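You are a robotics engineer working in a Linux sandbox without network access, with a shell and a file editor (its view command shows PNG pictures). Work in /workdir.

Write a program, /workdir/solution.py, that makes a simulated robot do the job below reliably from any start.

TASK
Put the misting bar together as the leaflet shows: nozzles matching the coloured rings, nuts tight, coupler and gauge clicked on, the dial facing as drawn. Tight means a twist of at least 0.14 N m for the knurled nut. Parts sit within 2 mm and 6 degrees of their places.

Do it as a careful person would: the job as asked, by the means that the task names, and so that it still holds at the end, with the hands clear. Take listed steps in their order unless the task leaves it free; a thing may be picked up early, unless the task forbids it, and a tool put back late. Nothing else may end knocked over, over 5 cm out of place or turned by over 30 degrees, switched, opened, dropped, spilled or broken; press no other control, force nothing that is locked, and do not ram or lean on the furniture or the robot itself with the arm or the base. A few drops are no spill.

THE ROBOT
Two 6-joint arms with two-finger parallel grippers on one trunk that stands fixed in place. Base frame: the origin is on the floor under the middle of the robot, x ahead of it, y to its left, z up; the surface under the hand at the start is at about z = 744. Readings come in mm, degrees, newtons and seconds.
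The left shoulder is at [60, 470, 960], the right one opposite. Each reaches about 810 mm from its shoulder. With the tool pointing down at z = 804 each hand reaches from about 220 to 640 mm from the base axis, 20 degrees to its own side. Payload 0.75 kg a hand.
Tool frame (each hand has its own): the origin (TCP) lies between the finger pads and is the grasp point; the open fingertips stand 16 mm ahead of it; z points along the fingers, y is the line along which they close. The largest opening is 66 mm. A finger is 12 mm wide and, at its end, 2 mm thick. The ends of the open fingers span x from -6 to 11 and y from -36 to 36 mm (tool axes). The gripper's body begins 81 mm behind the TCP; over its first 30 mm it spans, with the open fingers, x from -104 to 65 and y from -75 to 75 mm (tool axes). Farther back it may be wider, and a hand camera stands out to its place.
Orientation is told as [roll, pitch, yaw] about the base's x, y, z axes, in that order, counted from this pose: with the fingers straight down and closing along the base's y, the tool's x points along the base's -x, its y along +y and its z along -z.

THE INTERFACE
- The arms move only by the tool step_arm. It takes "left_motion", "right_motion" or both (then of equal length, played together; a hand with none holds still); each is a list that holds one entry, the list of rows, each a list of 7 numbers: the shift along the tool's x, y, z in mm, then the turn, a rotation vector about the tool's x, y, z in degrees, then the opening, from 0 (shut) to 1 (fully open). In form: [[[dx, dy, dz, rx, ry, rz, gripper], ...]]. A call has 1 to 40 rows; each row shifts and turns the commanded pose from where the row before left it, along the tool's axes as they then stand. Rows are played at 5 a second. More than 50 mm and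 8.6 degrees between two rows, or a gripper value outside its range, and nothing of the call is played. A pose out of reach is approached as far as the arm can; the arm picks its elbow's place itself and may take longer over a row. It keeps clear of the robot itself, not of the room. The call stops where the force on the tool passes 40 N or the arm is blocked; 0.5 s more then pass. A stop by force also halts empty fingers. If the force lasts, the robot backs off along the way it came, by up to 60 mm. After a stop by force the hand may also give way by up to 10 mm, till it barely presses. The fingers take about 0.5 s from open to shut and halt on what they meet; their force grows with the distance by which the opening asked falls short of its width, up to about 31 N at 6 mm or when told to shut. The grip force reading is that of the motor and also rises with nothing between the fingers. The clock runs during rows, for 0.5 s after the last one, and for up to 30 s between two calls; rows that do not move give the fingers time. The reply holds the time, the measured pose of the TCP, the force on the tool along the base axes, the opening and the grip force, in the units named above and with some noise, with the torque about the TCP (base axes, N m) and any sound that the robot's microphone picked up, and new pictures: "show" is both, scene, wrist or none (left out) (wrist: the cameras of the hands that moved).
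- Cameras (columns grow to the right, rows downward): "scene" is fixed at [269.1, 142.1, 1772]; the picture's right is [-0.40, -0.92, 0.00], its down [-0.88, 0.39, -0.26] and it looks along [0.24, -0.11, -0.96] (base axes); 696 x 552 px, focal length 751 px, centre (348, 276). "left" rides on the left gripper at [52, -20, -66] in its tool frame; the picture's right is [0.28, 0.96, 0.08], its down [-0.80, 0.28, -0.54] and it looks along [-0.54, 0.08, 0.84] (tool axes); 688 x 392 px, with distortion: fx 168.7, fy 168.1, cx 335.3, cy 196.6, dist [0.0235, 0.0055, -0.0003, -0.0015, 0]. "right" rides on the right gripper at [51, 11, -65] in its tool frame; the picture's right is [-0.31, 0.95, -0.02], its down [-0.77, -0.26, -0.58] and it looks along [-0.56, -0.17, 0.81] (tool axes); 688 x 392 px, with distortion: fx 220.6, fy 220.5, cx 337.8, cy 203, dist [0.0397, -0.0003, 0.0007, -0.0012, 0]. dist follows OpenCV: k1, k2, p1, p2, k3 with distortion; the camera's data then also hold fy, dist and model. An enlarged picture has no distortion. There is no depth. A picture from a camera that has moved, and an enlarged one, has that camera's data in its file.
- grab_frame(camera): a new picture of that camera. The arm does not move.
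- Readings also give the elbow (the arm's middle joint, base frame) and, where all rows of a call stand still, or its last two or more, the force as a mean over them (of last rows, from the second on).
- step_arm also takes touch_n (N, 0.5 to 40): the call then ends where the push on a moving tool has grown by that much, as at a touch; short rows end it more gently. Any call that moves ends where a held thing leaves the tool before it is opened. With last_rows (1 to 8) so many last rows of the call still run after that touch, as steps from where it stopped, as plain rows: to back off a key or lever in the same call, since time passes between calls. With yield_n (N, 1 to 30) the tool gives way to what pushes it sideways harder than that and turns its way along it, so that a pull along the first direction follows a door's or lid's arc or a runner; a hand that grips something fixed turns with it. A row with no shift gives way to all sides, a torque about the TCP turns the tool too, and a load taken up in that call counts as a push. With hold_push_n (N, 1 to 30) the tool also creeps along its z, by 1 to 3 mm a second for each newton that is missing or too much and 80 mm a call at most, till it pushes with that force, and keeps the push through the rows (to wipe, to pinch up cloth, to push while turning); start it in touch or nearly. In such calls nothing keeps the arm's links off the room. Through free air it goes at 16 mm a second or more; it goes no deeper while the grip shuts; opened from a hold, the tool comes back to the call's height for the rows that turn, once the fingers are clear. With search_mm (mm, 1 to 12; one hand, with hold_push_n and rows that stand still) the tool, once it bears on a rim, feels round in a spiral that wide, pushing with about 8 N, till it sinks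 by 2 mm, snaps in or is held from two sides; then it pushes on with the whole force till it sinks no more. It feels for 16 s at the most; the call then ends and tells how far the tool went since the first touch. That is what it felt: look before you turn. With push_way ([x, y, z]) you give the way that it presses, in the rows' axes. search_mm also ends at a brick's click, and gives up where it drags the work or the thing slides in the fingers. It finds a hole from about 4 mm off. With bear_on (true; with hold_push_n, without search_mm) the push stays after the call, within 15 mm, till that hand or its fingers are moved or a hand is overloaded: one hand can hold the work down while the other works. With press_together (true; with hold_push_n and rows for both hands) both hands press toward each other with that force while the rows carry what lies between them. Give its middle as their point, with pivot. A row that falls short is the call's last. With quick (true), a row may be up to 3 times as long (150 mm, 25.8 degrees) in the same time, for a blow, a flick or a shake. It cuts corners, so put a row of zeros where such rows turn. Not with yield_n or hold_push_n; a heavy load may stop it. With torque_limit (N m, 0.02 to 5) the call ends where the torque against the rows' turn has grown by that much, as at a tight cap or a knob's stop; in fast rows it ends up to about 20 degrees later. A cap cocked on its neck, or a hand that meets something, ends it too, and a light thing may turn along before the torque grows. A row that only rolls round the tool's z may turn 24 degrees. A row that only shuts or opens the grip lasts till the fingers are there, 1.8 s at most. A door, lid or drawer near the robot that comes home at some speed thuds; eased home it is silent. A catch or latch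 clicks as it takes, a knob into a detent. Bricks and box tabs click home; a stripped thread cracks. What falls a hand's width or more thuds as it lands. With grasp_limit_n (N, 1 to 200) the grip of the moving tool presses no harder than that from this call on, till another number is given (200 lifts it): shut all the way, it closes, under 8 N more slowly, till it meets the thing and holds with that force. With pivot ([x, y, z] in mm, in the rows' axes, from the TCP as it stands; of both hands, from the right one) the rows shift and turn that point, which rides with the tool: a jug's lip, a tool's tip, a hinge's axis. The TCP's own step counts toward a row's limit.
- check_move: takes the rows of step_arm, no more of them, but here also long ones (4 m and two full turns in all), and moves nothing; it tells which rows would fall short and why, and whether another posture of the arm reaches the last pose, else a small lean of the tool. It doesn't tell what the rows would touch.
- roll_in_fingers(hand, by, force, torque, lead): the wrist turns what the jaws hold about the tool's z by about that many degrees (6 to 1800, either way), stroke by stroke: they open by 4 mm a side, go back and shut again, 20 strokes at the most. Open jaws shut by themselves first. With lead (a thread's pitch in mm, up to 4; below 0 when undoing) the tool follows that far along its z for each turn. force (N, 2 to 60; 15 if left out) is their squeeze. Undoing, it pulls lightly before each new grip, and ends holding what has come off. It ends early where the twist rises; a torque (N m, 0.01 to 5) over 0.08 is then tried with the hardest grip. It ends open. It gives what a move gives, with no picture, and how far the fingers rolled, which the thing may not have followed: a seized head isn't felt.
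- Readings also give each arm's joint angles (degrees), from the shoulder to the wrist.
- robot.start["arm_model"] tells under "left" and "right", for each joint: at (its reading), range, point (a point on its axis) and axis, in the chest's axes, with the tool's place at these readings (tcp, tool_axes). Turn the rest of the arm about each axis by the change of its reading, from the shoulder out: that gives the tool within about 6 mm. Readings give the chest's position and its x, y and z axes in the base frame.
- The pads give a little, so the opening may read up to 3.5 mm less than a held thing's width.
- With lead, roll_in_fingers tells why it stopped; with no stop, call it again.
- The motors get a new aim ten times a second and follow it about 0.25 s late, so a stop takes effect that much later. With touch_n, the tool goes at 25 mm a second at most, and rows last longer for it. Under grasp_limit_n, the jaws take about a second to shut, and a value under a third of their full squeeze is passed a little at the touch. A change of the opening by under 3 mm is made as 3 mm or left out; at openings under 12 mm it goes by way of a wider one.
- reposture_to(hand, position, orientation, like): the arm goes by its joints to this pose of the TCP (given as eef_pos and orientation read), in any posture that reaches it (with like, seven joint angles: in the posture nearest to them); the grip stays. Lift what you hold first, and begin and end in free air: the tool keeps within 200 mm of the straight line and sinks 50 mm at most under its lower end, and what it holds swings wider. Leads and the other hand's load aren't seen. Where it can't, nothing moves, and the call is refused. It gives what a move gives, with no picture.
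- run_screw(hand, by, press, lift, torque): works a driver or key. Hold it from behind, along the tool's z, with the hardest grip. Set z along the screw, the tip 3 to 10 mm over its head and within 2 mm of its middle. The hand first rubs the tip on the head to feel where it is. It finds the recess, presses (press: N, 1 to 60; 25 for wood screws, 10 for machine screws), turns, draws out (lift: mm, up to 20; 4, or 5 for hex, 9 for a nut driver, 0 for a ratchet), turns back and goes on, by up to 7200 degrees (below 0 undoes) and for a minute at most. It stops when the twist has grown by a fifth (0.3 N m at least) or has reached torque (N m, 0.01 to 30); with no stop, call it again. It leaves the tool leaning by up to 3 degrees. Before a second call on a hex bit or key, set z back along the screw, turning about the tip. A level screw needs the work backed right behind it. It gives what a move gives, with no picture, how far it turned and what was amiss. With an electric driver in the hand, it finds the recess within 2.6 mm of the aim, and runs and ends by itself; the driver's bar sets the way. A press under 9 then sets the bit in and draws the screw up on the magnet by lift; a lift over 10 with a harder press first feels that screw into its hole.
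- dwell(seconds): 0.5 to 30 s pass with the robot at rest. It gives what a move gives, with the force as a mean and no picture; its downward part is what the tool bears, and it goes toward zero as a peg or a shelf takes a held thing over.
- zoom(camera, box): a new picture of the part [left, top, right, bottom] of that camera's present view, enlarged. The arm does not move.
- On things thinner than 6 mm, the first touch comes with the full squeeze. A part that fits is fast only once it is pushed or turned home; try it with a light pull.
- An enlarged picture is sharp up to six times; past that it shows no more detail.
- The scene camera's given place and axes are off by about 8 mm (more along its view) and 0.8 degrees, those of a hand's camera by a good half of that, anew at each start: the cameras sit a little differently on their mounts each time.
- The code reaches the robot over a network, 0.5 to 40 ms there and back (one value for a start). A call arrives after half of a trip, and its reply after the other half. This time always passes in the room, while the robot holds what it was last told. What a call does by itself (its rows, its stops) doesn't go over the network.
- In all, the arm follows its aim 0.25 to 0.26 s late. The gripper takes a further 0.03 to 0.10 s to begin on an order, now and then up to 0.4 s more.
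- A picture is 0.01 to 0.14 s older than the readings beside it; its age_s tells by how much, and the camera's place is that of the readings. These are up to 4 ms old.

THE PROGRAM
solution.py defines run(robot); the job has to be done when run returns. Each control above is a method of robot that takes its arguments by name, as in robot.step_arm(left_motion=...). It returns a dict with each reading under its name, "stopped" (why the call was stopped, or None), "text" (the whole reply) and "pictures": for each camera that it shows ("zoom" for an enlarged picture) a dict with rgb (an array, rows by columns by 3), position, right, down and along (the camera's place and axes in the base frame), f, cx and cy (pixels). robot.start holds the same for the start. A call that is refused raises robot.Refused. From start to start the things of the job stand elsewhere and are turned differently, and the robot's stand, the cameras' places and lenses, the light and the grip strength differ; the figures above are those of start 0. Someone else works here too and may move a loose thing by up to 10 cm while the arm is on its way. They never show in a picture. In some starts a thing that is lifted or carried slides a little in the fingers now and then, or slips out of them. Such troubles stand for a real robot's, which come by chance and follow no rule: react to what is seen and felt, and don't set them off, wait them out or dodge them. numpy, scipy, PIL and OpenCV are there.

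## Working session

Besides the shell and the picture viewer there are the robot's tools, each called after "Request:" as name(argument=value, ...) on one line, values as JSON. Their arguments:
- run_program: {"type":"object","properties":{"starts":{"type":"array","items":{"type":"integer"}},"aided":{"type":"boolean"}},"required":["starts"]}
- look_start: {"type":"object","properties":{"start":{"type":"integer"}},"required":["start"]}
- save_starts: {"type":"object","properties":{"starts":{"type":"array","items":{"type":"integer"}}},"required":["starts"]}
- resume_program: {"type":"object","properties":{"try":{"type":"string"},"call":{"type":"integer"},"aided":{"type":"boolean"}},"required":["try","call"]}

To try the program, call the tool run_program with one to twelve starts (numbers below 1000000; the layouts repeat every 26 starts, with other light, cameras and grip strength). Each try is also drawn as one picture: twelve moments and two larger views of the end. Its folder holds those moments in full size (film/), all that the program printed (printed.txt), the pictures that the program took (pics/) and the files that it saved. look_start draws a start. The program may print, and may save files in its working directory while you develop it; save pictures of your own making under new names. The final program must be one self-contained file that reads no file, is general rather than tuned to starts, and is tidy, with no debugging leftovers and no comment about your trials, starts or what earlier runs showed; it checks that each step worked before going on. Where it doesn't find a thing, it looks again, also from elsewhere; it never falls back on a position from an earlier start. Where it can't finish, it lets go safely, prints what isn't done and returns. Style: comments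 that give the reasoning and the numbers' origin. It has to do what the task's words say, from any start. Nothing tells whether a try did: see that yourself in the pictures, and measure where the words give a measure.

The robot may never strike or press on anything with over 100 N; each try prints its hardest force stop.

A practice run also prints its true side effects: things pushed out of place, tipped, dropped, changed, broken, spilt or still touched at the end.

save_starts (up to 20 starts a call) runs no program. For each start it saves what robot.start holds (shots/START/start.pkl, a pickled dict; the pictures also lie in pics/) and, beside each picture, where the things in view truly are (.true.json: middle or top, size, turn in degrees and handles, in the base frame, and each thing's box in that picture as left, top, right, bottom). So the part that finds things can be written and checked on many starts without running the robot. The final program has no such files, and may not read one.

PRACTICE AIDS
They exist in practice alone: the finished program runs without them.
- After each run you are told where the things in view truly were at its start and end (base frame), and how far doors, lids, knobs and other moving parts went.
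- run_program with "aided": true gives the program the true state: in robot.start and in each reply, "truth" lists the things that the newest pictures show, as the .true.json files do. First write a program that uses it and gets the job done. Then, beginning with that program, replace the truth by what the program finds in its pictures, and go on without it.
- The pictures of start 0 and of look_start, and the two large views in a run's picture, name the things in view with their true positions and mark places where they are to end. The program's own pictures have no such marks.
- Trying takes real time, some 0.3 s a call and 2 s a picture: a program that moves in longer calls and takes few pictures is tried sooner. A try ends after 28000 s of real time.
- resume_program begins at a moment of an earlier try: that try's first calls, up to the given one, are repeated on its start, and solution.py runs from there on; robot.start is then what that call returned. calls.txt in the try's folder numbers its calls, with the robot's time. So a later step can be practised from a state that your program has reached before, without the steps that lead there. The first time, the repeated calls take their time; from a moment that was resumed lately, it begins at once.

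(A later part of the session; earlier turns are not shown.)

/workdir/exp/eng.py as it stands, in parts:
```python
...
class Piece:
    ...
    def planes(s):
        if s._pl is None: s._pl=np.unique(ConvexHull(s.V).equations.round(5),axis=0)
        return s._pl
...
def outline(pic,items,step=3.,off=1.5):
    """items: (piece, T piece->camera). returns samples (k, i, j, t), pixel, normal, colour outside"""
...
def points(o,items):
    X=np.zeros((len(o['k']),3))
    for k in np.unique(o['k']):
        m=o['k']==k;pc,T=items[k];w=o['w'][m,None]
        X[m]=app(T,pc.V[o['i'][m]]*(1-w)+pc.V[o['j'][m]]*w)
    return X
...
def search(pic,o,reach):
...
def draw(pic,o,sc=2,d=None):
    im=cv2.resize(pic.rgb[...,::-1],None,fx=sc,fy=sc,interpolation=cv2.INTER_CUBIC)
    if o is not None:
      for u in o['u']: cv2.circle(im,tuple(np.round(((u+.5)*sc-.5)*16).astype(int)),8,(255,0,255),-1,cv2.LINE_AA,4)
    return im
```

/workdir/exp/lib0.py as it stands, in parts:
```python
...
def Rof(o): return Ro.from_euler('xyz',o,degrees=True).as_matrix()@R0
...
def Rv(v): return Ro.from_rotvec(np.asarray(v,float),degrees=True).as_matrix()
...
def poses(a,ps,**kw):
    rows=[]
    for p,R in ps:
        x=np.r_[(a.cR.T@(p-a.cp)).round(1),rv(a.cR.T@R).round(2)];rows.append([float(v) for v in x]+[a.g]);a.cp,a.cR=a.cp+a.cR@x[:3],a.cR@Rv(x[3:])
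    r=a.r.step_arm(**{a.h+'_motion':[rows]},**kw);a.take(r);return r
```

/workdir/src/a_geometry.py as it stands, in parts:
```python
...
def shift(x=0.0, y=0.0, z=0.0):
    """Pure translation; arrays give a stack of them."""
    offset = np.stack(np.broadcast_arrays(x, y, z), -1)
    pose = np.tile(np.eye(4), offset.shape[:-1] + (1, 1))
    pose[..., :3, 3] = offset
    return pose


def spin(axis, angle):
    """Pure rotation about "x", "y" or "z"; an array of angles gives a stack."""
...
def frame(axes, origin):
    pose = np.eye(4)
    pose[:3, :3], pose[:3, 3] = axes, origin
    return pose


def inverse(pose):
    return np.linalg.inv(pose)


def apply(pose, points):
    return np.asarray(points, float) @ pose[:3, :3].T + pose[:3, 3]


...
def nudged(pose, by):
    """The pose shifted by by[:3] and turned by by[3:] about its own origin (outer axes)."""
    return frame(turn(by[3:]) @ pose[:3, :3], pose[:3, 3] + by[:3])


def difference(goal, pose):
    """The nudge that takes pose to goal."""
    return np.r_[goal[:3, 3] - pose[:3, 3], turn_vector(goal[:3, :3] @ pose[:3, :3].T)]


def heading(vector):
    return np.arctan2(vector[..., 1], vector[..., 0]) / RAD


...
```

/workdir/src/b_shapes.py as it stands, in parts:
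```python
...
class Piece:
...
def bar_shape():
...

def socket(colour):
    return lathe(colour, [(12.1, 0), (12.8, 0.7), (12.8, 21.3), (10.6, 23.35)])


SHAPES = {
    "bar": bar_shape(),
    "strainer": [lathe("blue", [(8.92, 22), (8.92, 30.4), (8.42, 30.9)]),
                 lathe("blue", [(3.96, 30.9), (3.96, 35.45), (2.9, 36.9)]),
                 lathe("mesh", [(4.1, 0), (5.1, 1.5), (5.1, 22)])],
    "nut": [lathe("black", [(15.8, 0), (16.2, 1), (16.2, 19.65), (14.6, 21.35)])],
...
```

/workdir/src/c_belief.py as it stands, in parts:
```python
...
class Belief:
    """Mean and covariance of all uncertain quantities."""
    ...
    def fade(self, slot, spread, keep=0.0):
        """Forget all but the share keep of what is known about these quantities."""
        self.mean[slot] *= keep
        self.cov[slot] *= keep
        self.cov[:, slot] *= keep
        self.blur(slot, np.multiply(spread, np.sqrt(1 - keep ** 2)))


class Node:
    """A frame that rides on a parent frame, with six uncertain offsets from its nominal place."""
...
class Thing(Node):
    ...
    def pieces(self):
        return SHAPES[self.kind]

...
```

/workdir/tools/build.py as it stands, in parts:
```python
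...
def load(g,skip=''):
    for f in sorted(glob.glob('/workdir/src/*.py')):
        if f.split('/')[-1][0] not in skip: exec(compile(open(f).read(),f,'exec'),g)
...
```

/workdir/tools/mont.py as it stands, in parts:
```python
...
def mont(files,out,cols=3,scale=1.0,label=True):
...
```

View /workdir/v/a.png

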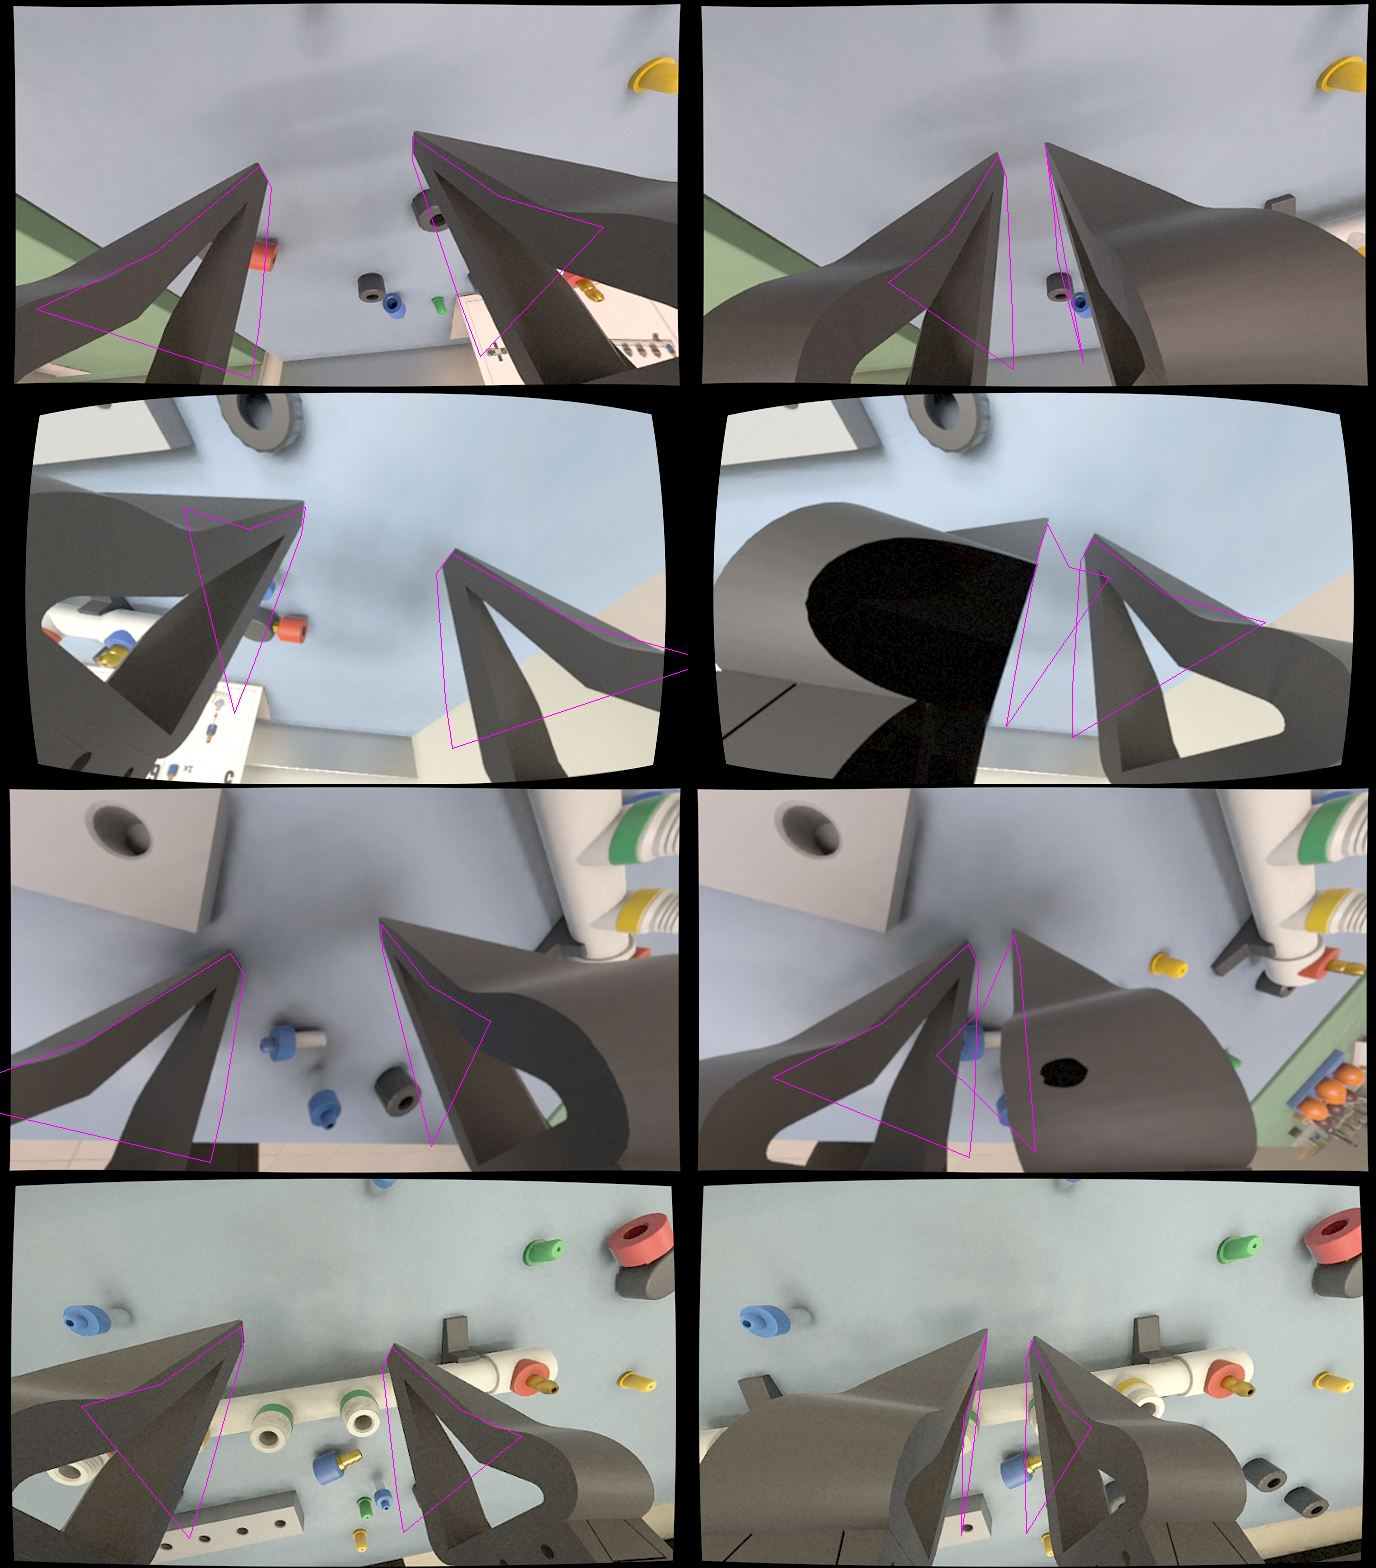

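```bash
cd /workdir && cat > exp/fitfinger.py <<'E'
import pickle,cv2,sys,numpy as np,os
sys.path.insert(0,'tools');from mont import mont
sys.path.insert(0,'exp');from eng import *
from lib0 import Rof
np.set_printoptions(precision=2,suppress=True,linewidth=200)
HE={(5,'right'):(-5.1,-.6,4.5),(7,'left'):(-4.9,-4.1,3),(7,'right'):(-6.7,3.7,7.8),(16,'left'):(2.5,3.4,-2.3)}
F=dict(xa=6,xb=-6,y0=0,t=1.5,zt=16,xc=18.5,xd=-23,yi=3,yo=20,bx=14,bz=-50,br=14,byi=5,byo=27,bk=.3)
names=list(F)
def model(v,sg):
    d=type('d',(),dict(zip(names,v)));zb=-30
    tip=[(x,y,d.zt) for x in(d.xa,d.xb) for y in(d.y0,d.y0+d.t)]+[(x,y,zb) for x in(d.xc,d.xd) for y in(d.yi,d.yo)]
    k=(zb+65)/(d.zt-zb);e=lambda a,b:b+(b-a)*k
    rear=[(x,y,zb) for x in(d.xc,d.xd) for y in(d.yi,d.yo)]+[(x,y,-65) for x in(10,e(d.xb,d.xd)) for y in(e(d.y0,d.yi),e(d.y0+d.t,d.yo))]
    a=np.arange(16)*np.pi/8
    bul=[(d.bx+d.br*np.cos(t),y,d.bz+d.br*np.sin(t)) for t in a for y in(d.byi-.07*d.br*np.sin(t),d.byo-d.bk*d.br*np.sin(t))]
    return [Piece('black',np.array(V)*[1,sg,1]) for V in(tip,rear,bul)]
data=[]
for i,((s,h),e) in enumerate(HE.items()):
    d=pickle.load(open(f'runs/007_start{s}/log.pkl','rb'));sh=[x for x in d['shots'] if x['h']==h]
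    Cs=[inv(frame(Rof(x['r'][h+'_orientation']),x['r'][h+'_eef_pos']))@Pic(x['pic']).T for x in sh];C=frame(Ro.from_matrix([c[:3,:3] for c in Cs]).mean().as_matrix(),np.mean([c[:3,3] for c in Cs],0))
    for x in sh:
        w=x['r'][h+'_gripper_width']
        if x['kind']!='pose' and w>10: data.append((i,Pic(x['pic']),C,w))
nf=len(names);x=np.r_[list(F.values()),np.concatenate([np.r_[e,0,0,0] for e in HE.values()])];x0=x.copy()
sd=np.r_[[dict(zt=.3,y0=.3,bk=.2).get(n,5) for n in names],np.tile([1,1,1,.5,.5,.5],4)]
def items(x,i,C,w):
    e=x[nf+6*i:][:6];T=inv(frame(Rv(e[3:]),e[:3])@C)
    return [(pc,T@frame(p=(0,sg*w/2,0))) for sg in(-1,1) for pc in model(x[:nf],sg)]
for reach in(25,25,18,12,8,5,4,3,3,3):
    Js=[];ds=[];ws=[];ims=[];ks=[]
    for i,p,C,w in data:
        it=items(x,i,C,w);o=outline(p,it,step=4);dd,ok,y=search(p,o,reach);ok&=(y>12)&((o['u']>30)&(o['u']<p.size-30)).all(1)
        u0=p.px(points(o,it));J=np.zeros((len(dd),len(x)))
        for j in list(range(nf))+list(range(nf+6*i,nf+6*i+6)):
            x1=x.copy();x1[j]+=.01;J[:,j]=((p.px(points(o,items(x1,i,C,w)))-u0)*o['n']).sum(1)/.01
        sc=points(o,it)[:,2]/90*np.where(o['k']%3==0,1,.3)
        Js.append((J*sc[:,None])[ok]);ds.append((dd*sc)[ok]);ks.append(o['k'][ok]%3);ims.append(draw(p,o,1))
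    J=np.vstack(Js);d=np.concatenate(ds);k=np.concatenate(ks);e=0*x
    for _ in range(5):
        w=1/(1+((d-J@e)/(reach/4))**2)**2*.3;H=J.T@(J*w[:,None])+np.diag(1/sd**2);e=np.linalg.solve(H,J.T@(w*d)-(x-x0)/sd**2)
    x+=e;print(reach,[np.median(np.abs(d-J@e)[k==j]).round(2) for j in range(3)])
print(dict(zip(names,x[:nf].round(2).tolist())));print(np.sqrt(np.diag(np.linalg.inv(H)))[:nf]);print((x-x0)[nf:].reshape(4,6))
os.remove('v/a.png');mont(ims[::2],'v/a.png',3,.75)
E
python3 exp/fitfinger.py
```

```text
25 [np.float64(0.17), np.float64(0.12), np.float64(0.32)]
25 [np.float64(0.15), np.float64(0.09), np.float64(0.26)]
18 [np.float64(0.14), np.float64(0.08), np.float64(0.23)]
12 [np.float64(0.14), np.float64(0.08), np.float64(0.2)]
8 [np.float64(0.13), np.float64(0.07), np.float64(0.17)]
5 [np.float64(0.11), np.float64(0.07), np.float64(0.15)]
4 [np.float64(0.11), np.float64(0.06), np.float64(0.13)]
3 [np.float64(0.1), np.float64(0.05), np.float64(0.11)]
3 [np.float64(0.1), np.float64(0.06), np.float64(0.1)]
3 [np.float64(0.1), np.float64(0.05), np.float64(0.11)]
{'xa': 8.28, 'xb': -1.72, 'y0': -0.12, 't': 1.77, 'zt': 16.18, 'xc': 17.41, 'xd': -18.19, 'yi': 4.47, 'yo': 22.28, 'bx': 14.58, 'bz': -48.72, 'br': 11.94, 'byi': 7.09, 'byo': 27.53, 'bk': 0.27}
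[0.5  0.5  0.04 0.13 0.24 0.52 0.55 0.08 0.24 1.23 0.75 1.04 0.74 0.83 0.12]
[[ 0.01  0.02  0.41  0.32  0.38 -0.08]
 [-0.44  0.34  0.54 -0.04  0.1   0.48]
 [ 0.15  0.45 -2.07  0.06 -0.05  0.44]
 [-0.21 -0.34 -0.12 -0.26 -0.22 -0.39]]
```

View /workdir/v/a.png

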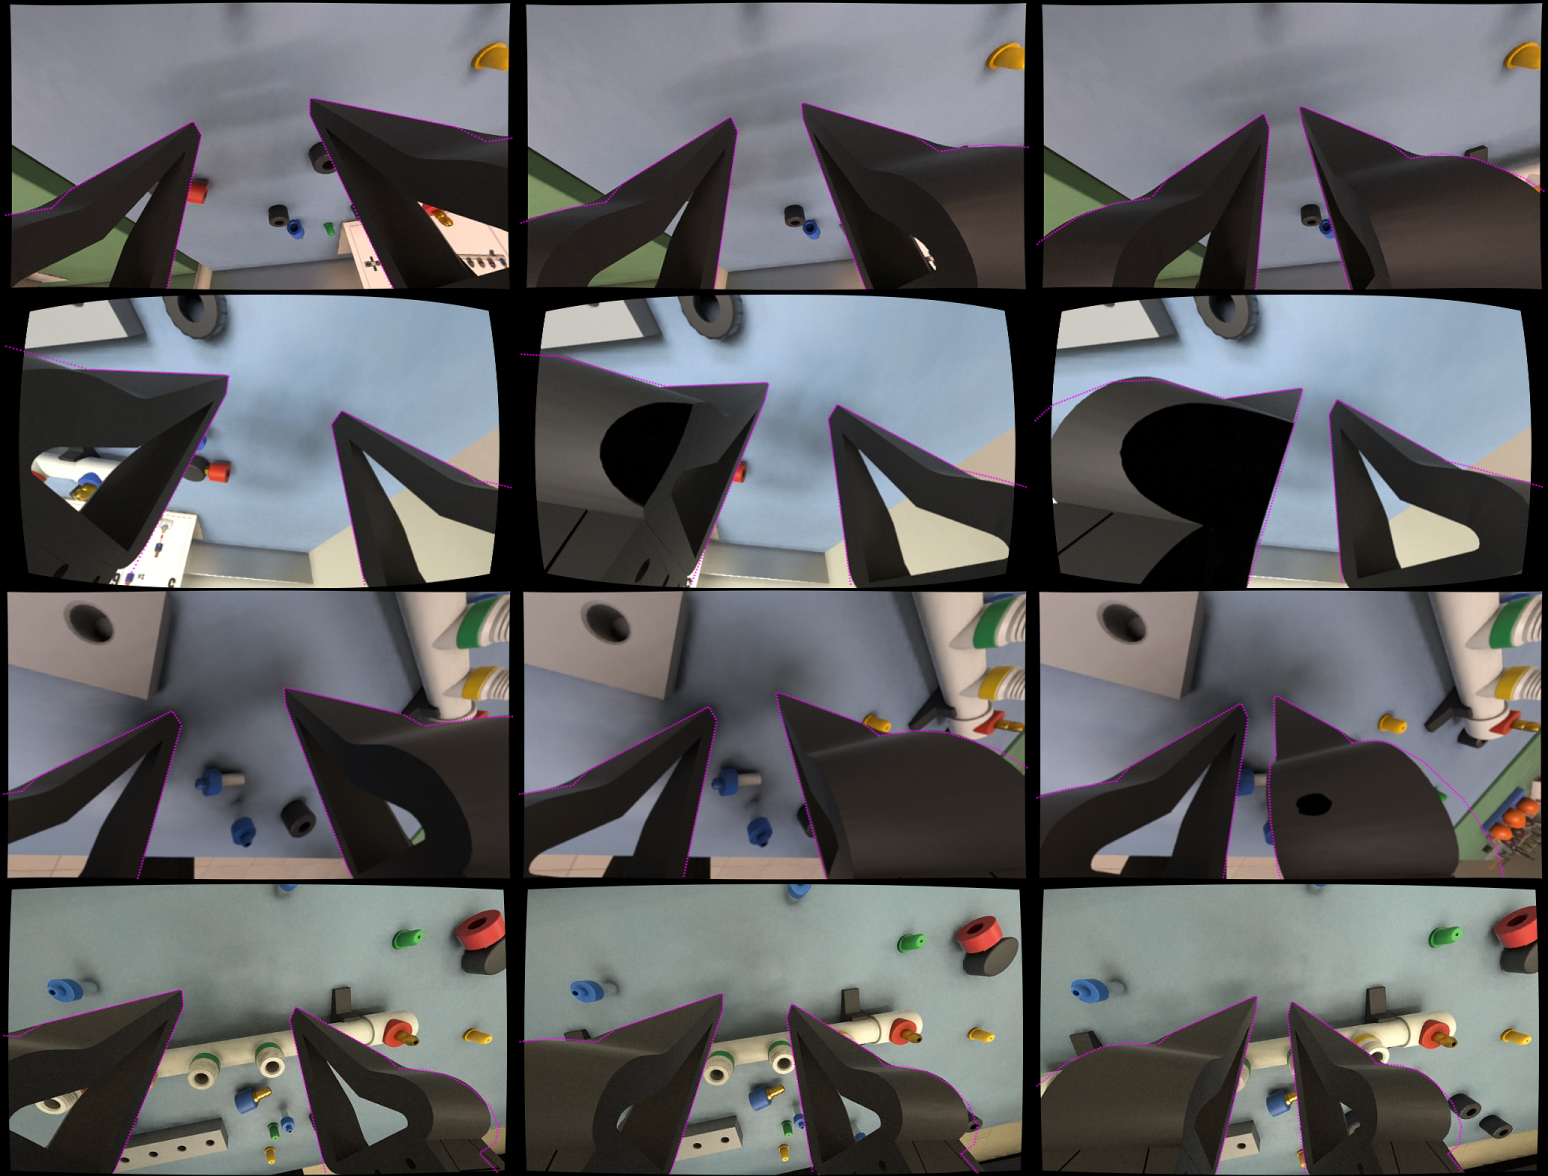

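```bash
cd /workdir && python3 - <<'E'
s=open('src/b_shapes.py').read()
s=s.replace('''def socket(colour):''','''def finger_shape(side):
    """One finger of the shut gripper, in the tool frame: tip wedge, rear strut, knuckle."""
    def section(xs, ys, z):
        return [(x, side * y, z) for x in xs for y in ys]

    tip = section((-1.7, 8.3), (-0.12, 1.65), 16.2)
    middle = section((-18.2, 17.4), (4.47, 22.3), -30)
    root = section((-30.7, 10), (8, 38), -65)
    knuckle = [(14.6 + 12 * np.cos(a), side * (y - slope * 12 * np.sin(a)), -48.7 + 12 * np.sin(a))
               for a in np.arange(16) * np.pi / 8 for y, slope in ((7.1, 0.07), (27.5, 0.27))]
    return [Piece("black", corners) for corners in (tip + middle, middle + root, knuckle)]


def socket(colour):''')
s=s.replace('''    "bar": bar_shape(),
''','''    "bar": bar_shape(),
    "finger-": finger_shape(-1),
    "finger+": finger_shape(1),
''')
open('src/b_shapes.py','w').write(s)
E
cat > src/d_vision.py <<'E'
# ----------------------------------------------------------------------------------------------
# Vision. A thing is measured by drawing its colour boundaries where the belief expects them and
# pulling them onto the edges in the picture.
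# ----------------------------------------------------------------------------------------------

COLOURS = {"red": (170, 40, 42), "yellow": (185, 135, 28), "green": (38, 112, 56),
           "blue": (45, 78, 150), "white": (185, 180, 178), "black": (38, 38, 40),
           "brass": (135, 95, 28), "mesh": (120, 120, 125), "table": (100, 120, 138)}


def tone(rgb):
    """Log brightness and two log colour ratios. Differences of these don't depend on a camera's
    gain or colour cast; brightness counts a third, since shading changes it."""
    axes = np.array([[0.2, 0.2, 0.2], [0.707, -0.707, 0], [0.408, 0.408, -0.816]], np.float32)
    return np.log(np.asarray(rgb, np.float32) + 10) @ axes.T


TONES = {name: tone(rgb) for name, rgb in COLOURS.items()}


class Picture:
    """An undistorted picture, with the node of the camera that took it."""

    def __init__(self, data, camera):
        self.camera = camera
        self.focal = np.array([data["f"], data.get("fy", data["f"])])
        self.centre = np.array([data["cx"], data["cy"]]) - 0.5  # counted from a pixel's middle
        self.rgb = np.asarray(data["rgb"], np.float32)
        self.size = np.array(self.rgb.shape[1::-1])
        valid = np.ones(self.rgb.shape[:2], np.float32)
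        if "dist" in data:
            lens = np.c_[np.r_[np.diag(self.focal), [[0, 0]]], np.r_[self.centre, 1]]
            maps = cv2.initUndistortRectifyMap(lens, np.array(data["dist"], float), None, lens,
                                               self.rgb.shape[1::-1], cv2.CV_32FC1)
            self.rgb = cv2.remap(self.rgb, *maps, cv2.INTER_LINEAR, borderMode=cv2.BORDER_REPLICATE)
            valid = cv2.remap(valid, *maps, cv2.INTER_NEAREST)
        self.valid = cv2.erode(valid, np.ones((9, 9)), borderValue=0)
        self.tone = tone(cv2.GaussianBlur(self.rgb, (0, 0), 0.7))

    def pixels(self, seen):
        """Where points given in the camera's frame appear."""
        return seen[..., :2] / seen[..., 2:] * self.focal + self.centre

    def rays(self, pixels):
        flat = (np.asarray(pixels, float) - self.centre) / self.focal
        return np.concatenate([flat, np.ones(flat.shape[:-1] + (1,))], -1)

    def project(self, points):
        seen = apply(inverse(self.camera.pose()), points)
        seen[..., 2] = np.maximum(seen[..., 2], 1)
        return self.pixels(seen)

    def on_level(self, pixels, height):
        """The points at this height that appear at the given pixels."""
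        eye = self.camera.pose()
        rays = self.rays(pixels) @ eye[:3, :3].T
        return eye[:3, 3] + rays * (height - eye[2, 3]) / np.minimum(rays[..., 2:], -1e-3)


def sample(image, pixels):
    """The image at a two-dimensional array of pixel positions."""
    return cv2.remap(image, pixels.astype(np.float32), None, cv2.INTER_LINEAR,
                     borderMode=cv2.BORDER_REPLICATE)


class View:
    """The pieces of some things as one camera sees them."""

    NEAR = 8  # a camera shows nothing that is nearer

    def __init__(self, picture, things, base=None):
        self.picture = picture
        self.items = list(base.items) if base else []
        to_camera = inverse(picture.camera.pose())
        for thing in things:
            pose = to_camera @ thing.pose()
            for piece in thing.pieces:
                seen = apply(pose, piece.corners)
                if seen[:, 2].max() > self.NEAR:
                    pixels = picture.pixels(np.c_[seen[:, :2], np.maximum(seen[:, 2], 0.1)])
                    low, high = pixels.min(0), pixels.max(0)
                    if (high > 0).all() and (low < picture.size).all():
                        self.items.append((thing, piece, pose, seen, low, high))

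    def first_hits(self, pixels):
        """Number of the piece seen at each pixel, -1 for the background."""
        rays = self.picture.rays(pixels)
        depth, hit = np.full(len(pixels), np.inf), np.full(len(pixels), -1)
        for number, (_, piece, pose, _, low, high) in enumerate(self.items):
            near = np.flatnonzero(((pixels >= low) & (pixels <= high)).all(1))
            if len(near):
                normals = piece.planes[:, :3] @ pose[:3, :3].T
                slopes = rays[near] @ normals.T + 1e-12
                depths = (normals @ pose[:3, 3] - piece.planes[:, 3]) / slopes
                enter = np.where(slopes < 0, depths, self.NEAR).max(1)
                leave = np.where(slopes > 0, depths, np.inf).min(1)
                nearer = (enter < leave) & (enter < depth[near])
                depth[near[nearer]], hit[near[nearer]] = enter[nearer], number
        return hit

    def rim(self, number, spacing):
        """Evenly spaced points on one piece's silhouette, with their outward normals."""
        seen = self.items[number][3]
        pixels = self.picture.pixels(seen)
        a = cv2.convexHull(pixels.astype(np.float32), returnPoints=False)[:, 0]
        b = np.roll(a, -1)
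        sides = pixels[b] - pixels[a]
        lengths = norm(sides, axis=1) + 1e-9
        walked = np.r_[0, np.cumsum(lengths)]
        step = max(2.0, spacing * self.picture.focal[0] / seen[:, 2].mean())
        stops = np.arange(step / 2, walked[-1], max(step, walked[-1] / 300))
        side = np.searchsorted(walked, stops) - 1
        share = (stops - walked[side]) / lengths[side]
        start, end = seen[a[side]], seen[b[side]]
        share = share * start[:, 2] / (share * start[:, 2] + (1 - share) * end[:, 2])
        normals = sides[side, ::-1] * [1, -1] / lengths[side, None]
        return np.c_[start + share[:, None] * (end - start), normals, np.full(len(side), number)]


class Outline:
    """Visible colour boundaries of some pieces, with one colour for `gap` px on either side."""

    def __init__(self, view, numbers, spacing, gap):
        rims = np.concatenate([np.zeros((0, 6))] + [view.rim(n, spacing) for n in numbers])
        pixels = view.picture.pixels(rims[:, :3])
        if len(rims):
            inside = sample(view.picture.valid, pixels[None])[0] > 0.99
            rims, pixels = rims[inside], pixels[inside]
        probes = np.concatenate([pixels + d * rims[:, 3:5] for d in (-gap, -0.3, 0.3, gap)])
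        hits = view.first_hits(probes).reshape(4, -1)
        colours = np.array([item[1].colour for item in view.items] + ["table"])[hits]
        keep = ((hits[1] == rims[:, 5]) & (colours[0] == colours[1]) & (colours[2] == colours[3])
                & (colours[1] != colours[2]))
        self.picture, self.count = view.picture, int(keep.sum())
        self.seen, self.normals, self.pixels = rims[keep, :3], rims[keep, 3:5], pixels[keep]
        self.inner, self.outer = colours[1, keep], colours[2, keep]
        self.contrast = np.array([TONES[a] - TONES[b] for a, b in zip(self.inner, self.outer)])
        # Wire mesh shines, so it may be lighter or darker than a pale background.
        self.vague = (self.inner == "mesh") & np.isin(self.outer, ("table", "white"))

    def likeness(self, step):
        """How well steps in tone across the boundary match the expected ones, from 0 to 1."""
        full, size = norm(self.contrast, axis=-1), norm(step, axis=-1) + 1e-6
        along = np.maximum((step * self.contrast).sum(-1) / full, 0)
        match = np.minimum(2.5 * along / full, 1) * (along / size) ** 2
        return np.where(self.vague, np.minimum(size / 0.1, 1) * 0.5, match)

    def edges(self, reach):
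        """Distance along each normal to the best edge within reach, and its likeness."""
        steps = np.arange(-np.ceil(reach) - 2, np.ceil(reach) + 2.1, 0.5)
        line = self.pixels + steps[:, None, None] * self.normals
        beside = self.normals[:, ::-1] * [0.7, -0.7]
        rgb = (sample(self.picture.rgb, line - beside) + sample(self.picture.rgb, line + beside)) / 2
        tones = tone(rgb)
        likeness = self.likeness(tones[:-6] - tones[6:])
        slope, steps = norm(rgb[2:-4] - rgb[4:-2], axis=-1), steps[3:-3]
        peak = (slope[1:-1] >= slope[:-2]) & (slope[1:-1] > slope[2:])
        merit = (likeness * slope ** 0.5 * np.exp(-0.5 * (steps[:, None] / reach) ** 2))[1:-1] * peak
        best, each = merit.argmax(0) + 1, np.arange(self.count)
        before, top, after = (slope[best + d, each] for d in (-1, 0, 1))
        between = 0.25 * (after - before) / np.maximum(2 * top - before - after, 1e-6)
        return steps[best] + between.clip(-0.25, 0.25), likeness[best, each] * peak[best - 1, each]


class Fit:
    """One thing fitted to one picture. The belief changes only when the fit is accepted.

    All that matters here is the thing's pose against the camera, so the work is done on those six
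    numbers, scaled to unit spread (`move`); `gain` carries them back to the whole belief."""

    def __init__(self, picture, thing, others, pieces=None):
        self.picture, self.thing, self.belief = picture, thing, thing.belief
        self.pieces = pieces or thing.pieces
        self.backdrop = View(picture, [other for other in others if other is not thing])
        self.spacing = 2.5 if thing.kind == "bar" else 1.0
        rates = thing.jacobian() - picture.camera.jacobian()
        scaled = rates * np.repeat([1, 500], 3)[:, None]
        spreads, axes = np.linalg.eigh(scaled @ self.belief.cov @ scaled.T)
        self.gain = self.belief.cov @ scaled.T @ axes / np.sqrt(np.maximum(spreads, 1e-6))
        self.rates = rates @ self.gain
        self.move, self.left = np.zeros(6), np.eye(6)
        self.support = self.length = 0.0
        if self.search():
            self.refine()

    def outline(self, gap):
        """The outline at the present estimate, and how its pixels shift with `move`."""
        mean = self.belief.mean
        self.belief.mean = mean + self.gain @ self.move
        view, eye = View(self.picture, [self.thing], self.backdrop), self.picture.camera.pose()
        self.belief.mean = mean
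        numbers = [n for n, (thing, piece, _, seen, _, _) in enumerate(view.items)
                   if thing is self.thing and piece in self.pieces and seen[:, 2].min() > View.NEAR]
        outline = Outline(view, numbers, self.spacing, gap)
        points = apply(eye, outline.seen)
        speeds = (self.rates[:3].T + np.cross(self.rates[3:].T, points[:, None])) @ eye[:3, :3]
        depth = outline.seen[:, None, 2:]
        flow = (speeds[..., :2] - speeds[..., 2:] * outline.seen[:, None, :2] / depth) / depth
        return outline, flow * self.picture.focal

    def search(self):
        """Try random poses, ever closer round the best ones, until edges are within reach."""
        dice = np.random.default_rng(0)
        outline, flow = self.outline(1.5)
        if outline.count < 8:
            return False
        scale = self.picture.focal[0] / np.median(outline.seen[:, 2])
        root = 1.4 * np.eye(6)
        for _ in range(6):
            doubt = np.sqrt(np.median(((root.T @ flow) ** 2).sum((1, 2))) / 2)
            if doubt < max(1.2, 0.3 * scale):
                break
            gap = float(np.clip(doubt / 2, 1.5, max(1.5, 3 * scale)))
            wide, wide_flow = self.outline(gap)
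            if wide.count >= 8:
                outline, flow = wide, wide_flow
            else:
                outline, flow = self.outline(1.5)
                if outline.count < 8:
                    return False
            tries = dice.normal(size=(400, 6)) * dice.choice([0.4, 1, 1], (400, 1)) @ root.T
            pixels = outline.pixels + np.einsum("tk,nkc->tnc", tries, flow)
            inner, outer = (sample(self.picture.tone, pixels + d * outline.normals) for d in (-gap, gap))
            merit = outline.likeness(inner - outer).mean(1) - 0.003 * ((self.move + tries) ** 2).sum(1)
            best = tries[np.argsort(-merit)[:20]]
            weights = np.exp(-np.arange(20) / 4)
            middle = weights @ best / weights.sum()
            self.move = self.move + middle
            scatter = (best - middle).T * weights @ (best - middle) / weights.sum()
            root = np.linalg.cholesky(scatter + 0.03 * root @ root.T)
        return True

    def refine(self):
        for reach in (1.5, 1.0, 0.6, 0.6):
            outline, flow = self.outline(1.5)
            if outline.count < 8:
                self.support = self.length = 0.0
                return
            scale = self.picture.focal[0] / outline.seen[:, 2]
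            offsets, likeness = outline.edges(reach * max(3.0, np.median(scale)))
            # A seventh unknown takes up the little by which blur makes an outline fatter.
            noise = np.hypot(0.35, 0.08 * scale)
            slopes = np.c_[(flow * outline.normals[:, None]).sum(-1), 0.5 * noise]
            # Neighbouring points share their errors, so all count as a few independent ones.
            share = min(1.0, (60 if self.thing.kind == "bar" else 25) / outline.count)
            step = np.zeros(7)
            for width in (4, 3, 2, 2):
                misses = (offsets - slopes @ step) / (noise * width * reach / 0.6)
                weights = share * likeness * (likeness > 0.2) / (noise * (1 + misses ** 2)) ** 2
                left = np.linalg.inv(np.eye(7) + slopes.T * weights @ slopes)
                step = left @ (slopes.T @ (weights * offsets) - np.r_[self.move, 0])
            self.move, self.left = self.move + step[:6], left[:6, :6]
        found = (np.abs(offsets - slopes @ step) < 3 * noise) & (likeness > 0.3)
        weights = np.where(outline.vague, 0.2, 1.0)
        self.support = float(weights @ found / weights.sum())
        self.length = float(weights @ np.maximum(self.spacing, 2 / scale))
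        self.dbg = outline, found, offsets - slopes @ step

    def accept(self):
        self.belief.mean = self.belief.mean + self.gain @ self.move
        self.belief.cov = self.belief.cov - self.gain @ (np.eye(6) - self.left) @ self.gain.T
E
cat > src/e_arm.py <<'E'
# ----------------------------------------------------------------------------------------------
# Arms. Link sizes and joint ranges are those of robot.start["arm_model"]. Joints, from the trunk
# out: waist, shoulder, elbow, forearm roll, wrist, tool roll.
# ----------------------------------------------------------------------------------------------

UPPER_ARM = np.array([59.55, 0, 300])
FOREARM, HAND = 300.0, 199.8
ELBOW_STRAIGHT = np.arctan2(UPPER_ARM[0], UPPER_ARM[2]) / RAD
DOWN = spin("y", 180)  # the tool at orientation [0, 0, 0]
OPEN = 66.0


def links(joints):
    """Frames of the six joints and of the tool, from the shoulder."""
    q = np.moveaxis(np.asarray(joints, float), -1, 0)
    steps = [spin("z", q[0]), spin("y", q[1]), shift(*UPPER_ARM) @ spin("y", q[2] - 90),
             shift(FOREARM) @ spin("x", q[3]), spin("y", q[4]), spin("x", q[5]),
             shift(HAND) @ spin("y", 90)]
    return list(itertools.accumulate(steps, np.matmul))


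def solve(poses):
    """Joints for tool poses given from the shoulder, with the elbow up and the wrist bent down.
    Beyond reach the arm comes out stretched straight."""
    wrist = poses[..., :3, 3] - HAND * poses[..., :3, 2]
    upper = norm(UPPER_ARM)
    span = np.clip(norm(wrist, axis=-1), 50, upper + FOREARM)
    lift = np.arccos(np.clip((upper ** 2 + span ** 2 - FOREARM ** 2) / (2 * upper * span), -1, 1))
    bend = np.arccos(np.clip((span ** 2 - upper ** 2 - FOREARM ** 2) / (2 * upper * FOREARM), -1, 1))
    waist = heading(wrist)
    shoulder = (np.arctan2(norm(wrist[..., :2], axis=-1), wrist[..., 2]) - lift) / RAD - ELBOW_STRAIGHT
    elbow = bend / RAD + ELBOW_STRAIGHT
    rest = spin("y", 90 - shoulder - elbow) @ spin("z", -waist) @ poses @ spin("y", -90)
    return np.stack([waist, shoulder, elbow, np.arctan2(rest[..., 1, 0], -rest[..., 2, 0]) / RAD,
                     np.arccos(np.clip(rest[..., 0, 0], -1, 1)) / RAD,
                     np.arctan2(rest[..., 0, 1], rest[..., 0, 2]) / RAD], -1)


def joint_axes(frames):
    """Direction of each joint's axis, and a point on it."""
    return (np.array([f[:3, k] for f, k in zip(frames, (2, 1, 1, 0, 1, 0))]),
            np.array([f[:3, 3] for f in frames[:6]]))


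def gravity_torques(joints):
    """Rough load on each joint in N m, from guessed link masses; only its trend matters."""
    frames = links(joints)
    axes, points = joint_axes(frames)
    masses = [(1, 0.8, UPPER_ARM / 2), (2, 0.7, (150, 0, 0)), (4, 0.3, (60, 0, 0)), (5, 0.5, (100, 0, 20))]
    torques = np.zeros(6)
    for link, kg, centre in masses:
        levers = apply(frames[link], centre) - points[:link + 1]
        torques[:link + 1] += (np.cross(levers, -9.8e-3 * kg * UP) * axes[:link + 1]).sum(1)
    return torques


class Arm(Node):
    """One arm. As a node it is the tool's true pose; `joints` is what the motors read."""

    # What the joint offsets leave unexplained of the tool's pose; it changes with the posture.
    SLACK = (0.5, 0.5, 0.5, 0.25, 0.25, 0.25)

    def __init__(self, belief, side, start):
        self.side = side
        shoulder = np.add(start["chest position"], start["arm_model"][side]["point"][1])
        self.base = shift(*shoulder.round())
        super().__init__(belief, Node(belief, None, self.base, (1, 1, 1, 0.2, 0.2, 0)), None, self.SLACK)
        self.offsets = belief.add((1.2, 0.9, 0.9, 2, 1.6, 2))
        self.sag = belief.add((0, 0.1, 0.15, 1, 1, 0))  # degrees per N m
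        self.fingers = [Thing(kind, self, np.eye(4), (0.2, 0.15, 0.2, 0.1, 0.1, 0.1))
                        for kind in ("finger-", "finger+")]
        self.joints = None
        self.read(start)
        # The task gives a hand camera's errors as a good half of 8 mm and 0.8 degrees.
        self.camera = Camera(self.belief, side, self, start, self.reading, (4.5, 4.5, 4.5, 0.5, 0.5, 0.5))

    def read(self, reply):
        def value(name):
            return np.array(reply[f"{self.side}_{name}"], float)

        roll, pitch, yaw = value("orientation")
        self.reading = shift(*value("eef_pos")) @ spin("z", yaw) @ spin("y", pitch) @ spin("x", roll) @ DOWN
        before, self.joints = self.joints, solve(inverse(self.base) @ self.reading)
        self.load = gravity_torques(self.joints)
        if before is not None:
            self.belief.fade(self.slot, self.SLACK, np.exp(-norm(self.joints - before) / 60))
        self.width, self.force, self.torque = float(value("gripper_width")), value("wrist_force"), value("torque")
        for finger, side in zip(self.fingers, (-1, 1)):
            finger.place = shift(y=side * self.width / 2)

    def errors(self, load):
        return self.belief.mean[self.offsets] + self.belief.mean[self.sag] * load

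    def local(self):
        return nudged(links(self.joints + self.errors(self.load))[-1], self.belief.mean[self.slot])

    def jacobian(self):
        rates = super().jacobian()
        axes, points = joint_axes(self.parent.pose() @ links(self.joints + self.errors(self.load)))
        per_joint = np.r_[np.cross(points, axes).T, axes.T] * RAD
        rates[:, self.offsets] += per_joint
        rates[:, self.sag] += per_joint * self.load
        return rates

    def joints_for(self, pose):
        """The joint readings at which the tool truly has this pose."""
        joints = solve(nudged(inverse(self.parent.pose()) @ pose, -self.belief.mean[self.slot]))
        return joints - self.errors(gravity_torques(joints - self.belief.mean[self.offsets]))


class Camera(Node):
    def __init__(self, belief, name, parent, start, carrier, spread):
        data = start["pictures"][name]
        axes = Rotation.from_matrix(np.array([data["right"], data["down"], data["along"]]).T).as_matrix()
        super().__init__(belief, parent, inverse(carrier) @ frame(axes, data["position"]), spread)
        self.name, self.lens = name, data
E
cat > tools/dbg.py <<'E'
def draw_fit(pic,fits,sc=1):
    im=cv2.resize((255*(pic.rgb[...,::-1].clip(0,255)/255)**.8).astype(np.uint8),None,fx=sc,fy=sc,interpolation=cv2.INTER_CUBIC)
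    for f in fits:
        if not hasattr(f,'dbg'): continue
        o,ok,_=f.dbg
        for u,g in zip(o.pixels,ok): cv2.circle(im,tuple(np.round(((u+.5)*sc-.5)*16).astype(int)),8,(0,255,0) if g else (255,0,255),-1,cv2.LINE_AA,4)
        cv2.putText(im,'%.2f'%f.support,tuple((o.pixels.max(0)*sc).clip(12,pic.size*sc-[30,3]).astype(int)),0,.4,(0,255,255),1)
    return im
E
cat > exp/t_fit.py <<'E'
import sys,pickle,time,os,json,glob;sys.path.insert(0,'tools');import build;from mont import mont
build.load(globals());exec(open('tools/dbg.py').read())
np.set_printoptions(precision=2,suppress=True,linewidth=220)
def truth(s):
    T={}
    for f in glob.glob(f'shots/{s}/pics/*.true.json'):
        for t in json.load(open(f))['things']: T[tuple(t['centre'])]=t
    return list(T.values())
ims=[];ST={}
for s in (5,7,16):
    d=pickle.load(open(f'runs/007_start{s}/log.pkl','rb'));b=Belief();tr=truth(s)
    table=Node(b,None,shift(z=tr[0]['foot_top_z'][0]),(0,0,.3,0,0,0))
    things=[Thing({'misting bar':'bar','knurled nut':'nut'}.get(t['name'],t['name']),table,shift(*t['centre'][:2])@spin('z',t['yaw']),(.4,.4,0,0,0,.4)) for t in tr if t['name'] in SHAPES or t['name'] in('misting bar','knurled nut')]
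    for h in('left','right')[:2-(s==16)]:
        a=Arm(b,h,d['start']);sh=[x for x in d['shots'] if x['h']==h];allt=things+a.fingers
        for x in [x for x in sh if x['kind']=='gripz'][:1]:
            a.read(x['r']);p=Picture(x['pic'],a.camera);fs=[]
            for fg in a.fingers:
                f=Fit(p,fg,a.fingers,fg.pieces[:1]);fs.append(f);f.accept();print(s,h,'finger',round(f.support,2),b.mean[a.camera.slot],np.sqrt(np.diag(b.cov))[a.camera.slot])
        for i,x in enumerate([x for x in sh if x['kind']=='pose']):
            a.read(x['r']);p=Picture(x['pic'],a.camera);t0=time.time();fs=[];T0=a.pose()
            for t in things:
                f=Fit(p,t,allt);fs.append(f)
                if f.support>.6 and f.length>30:
                    f.accept();o,ok,res=f.dbg
                    st=sample(p.tone,(o.pixels-2*o.normals)[None])[0]-sample(p.tone,(o.pixels+2*o.normals)[None])[0]
                    for q in zip(o.inner,o.outer,st,ok,res): ST.setdefault(q[:2],[]).append(np.r_[q[2],q[3],q[4]])
            if i<3 or i>18: print(i,'%.1fs'%(time.time()-t0),difference(a.pose(),T0),' '.join('%s%.2f'%(f.thing.kind[0],f.support) for f in fs if f.length>30))
            if i in(0,): ims.append(draw_fit(p,fs))
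        print(b.mean[a.offsets],b.mean[a.sag],b.mean[a.parent.slot],b.mean[a.camera.slot])
for k,v in sorted(ST.items()):
    v=np.array(v)
    if len(v)>200: print(*k,len(v),TONES[k[0]]-TONES[k[1]],np.median(v[:,:3],0),v[:,:3].std(0),'found %.2f res %.2f %.2f'%(v[:,3].mean(),v[v[:,3]>0,4].mean(),v[v[:,3]>0,4].std()))
os.remove('v/a.png');mont(ims,'v/a.png',2,1)
E
python3 exp/t_fit.py
```

```text
Traceback (most recent call last):
  File "/workdir/exp/t_fit.py", line 15, in <module>
    a=Arm(b,h,d['start']);sh=[x for x in d['shots'] if x['h']==h];allt=things+a.fingers
  File "/workdir/src/e_arm.py", line 75, in __init__
    self.camera = Camera(self.belief, side, self, start, self.reading, (4.5, 4.5, 4.5, 0.5, 0.5, 0.5))
                  ~~~~~~^^^^^^^^^^^^^^^^^^^^^^^^^^^^^^^^^^^^^^^^^^^^^^^^^^^^^^^^^^^^^^^^^^^^^^^^^^^^^^
  File "/workdir/src/e_arm.py", line 113, in __init__
    data = start["pictures"][name]
           ~~~~~^^^^^^^^^^^^
KeyError: 'pictures'
```

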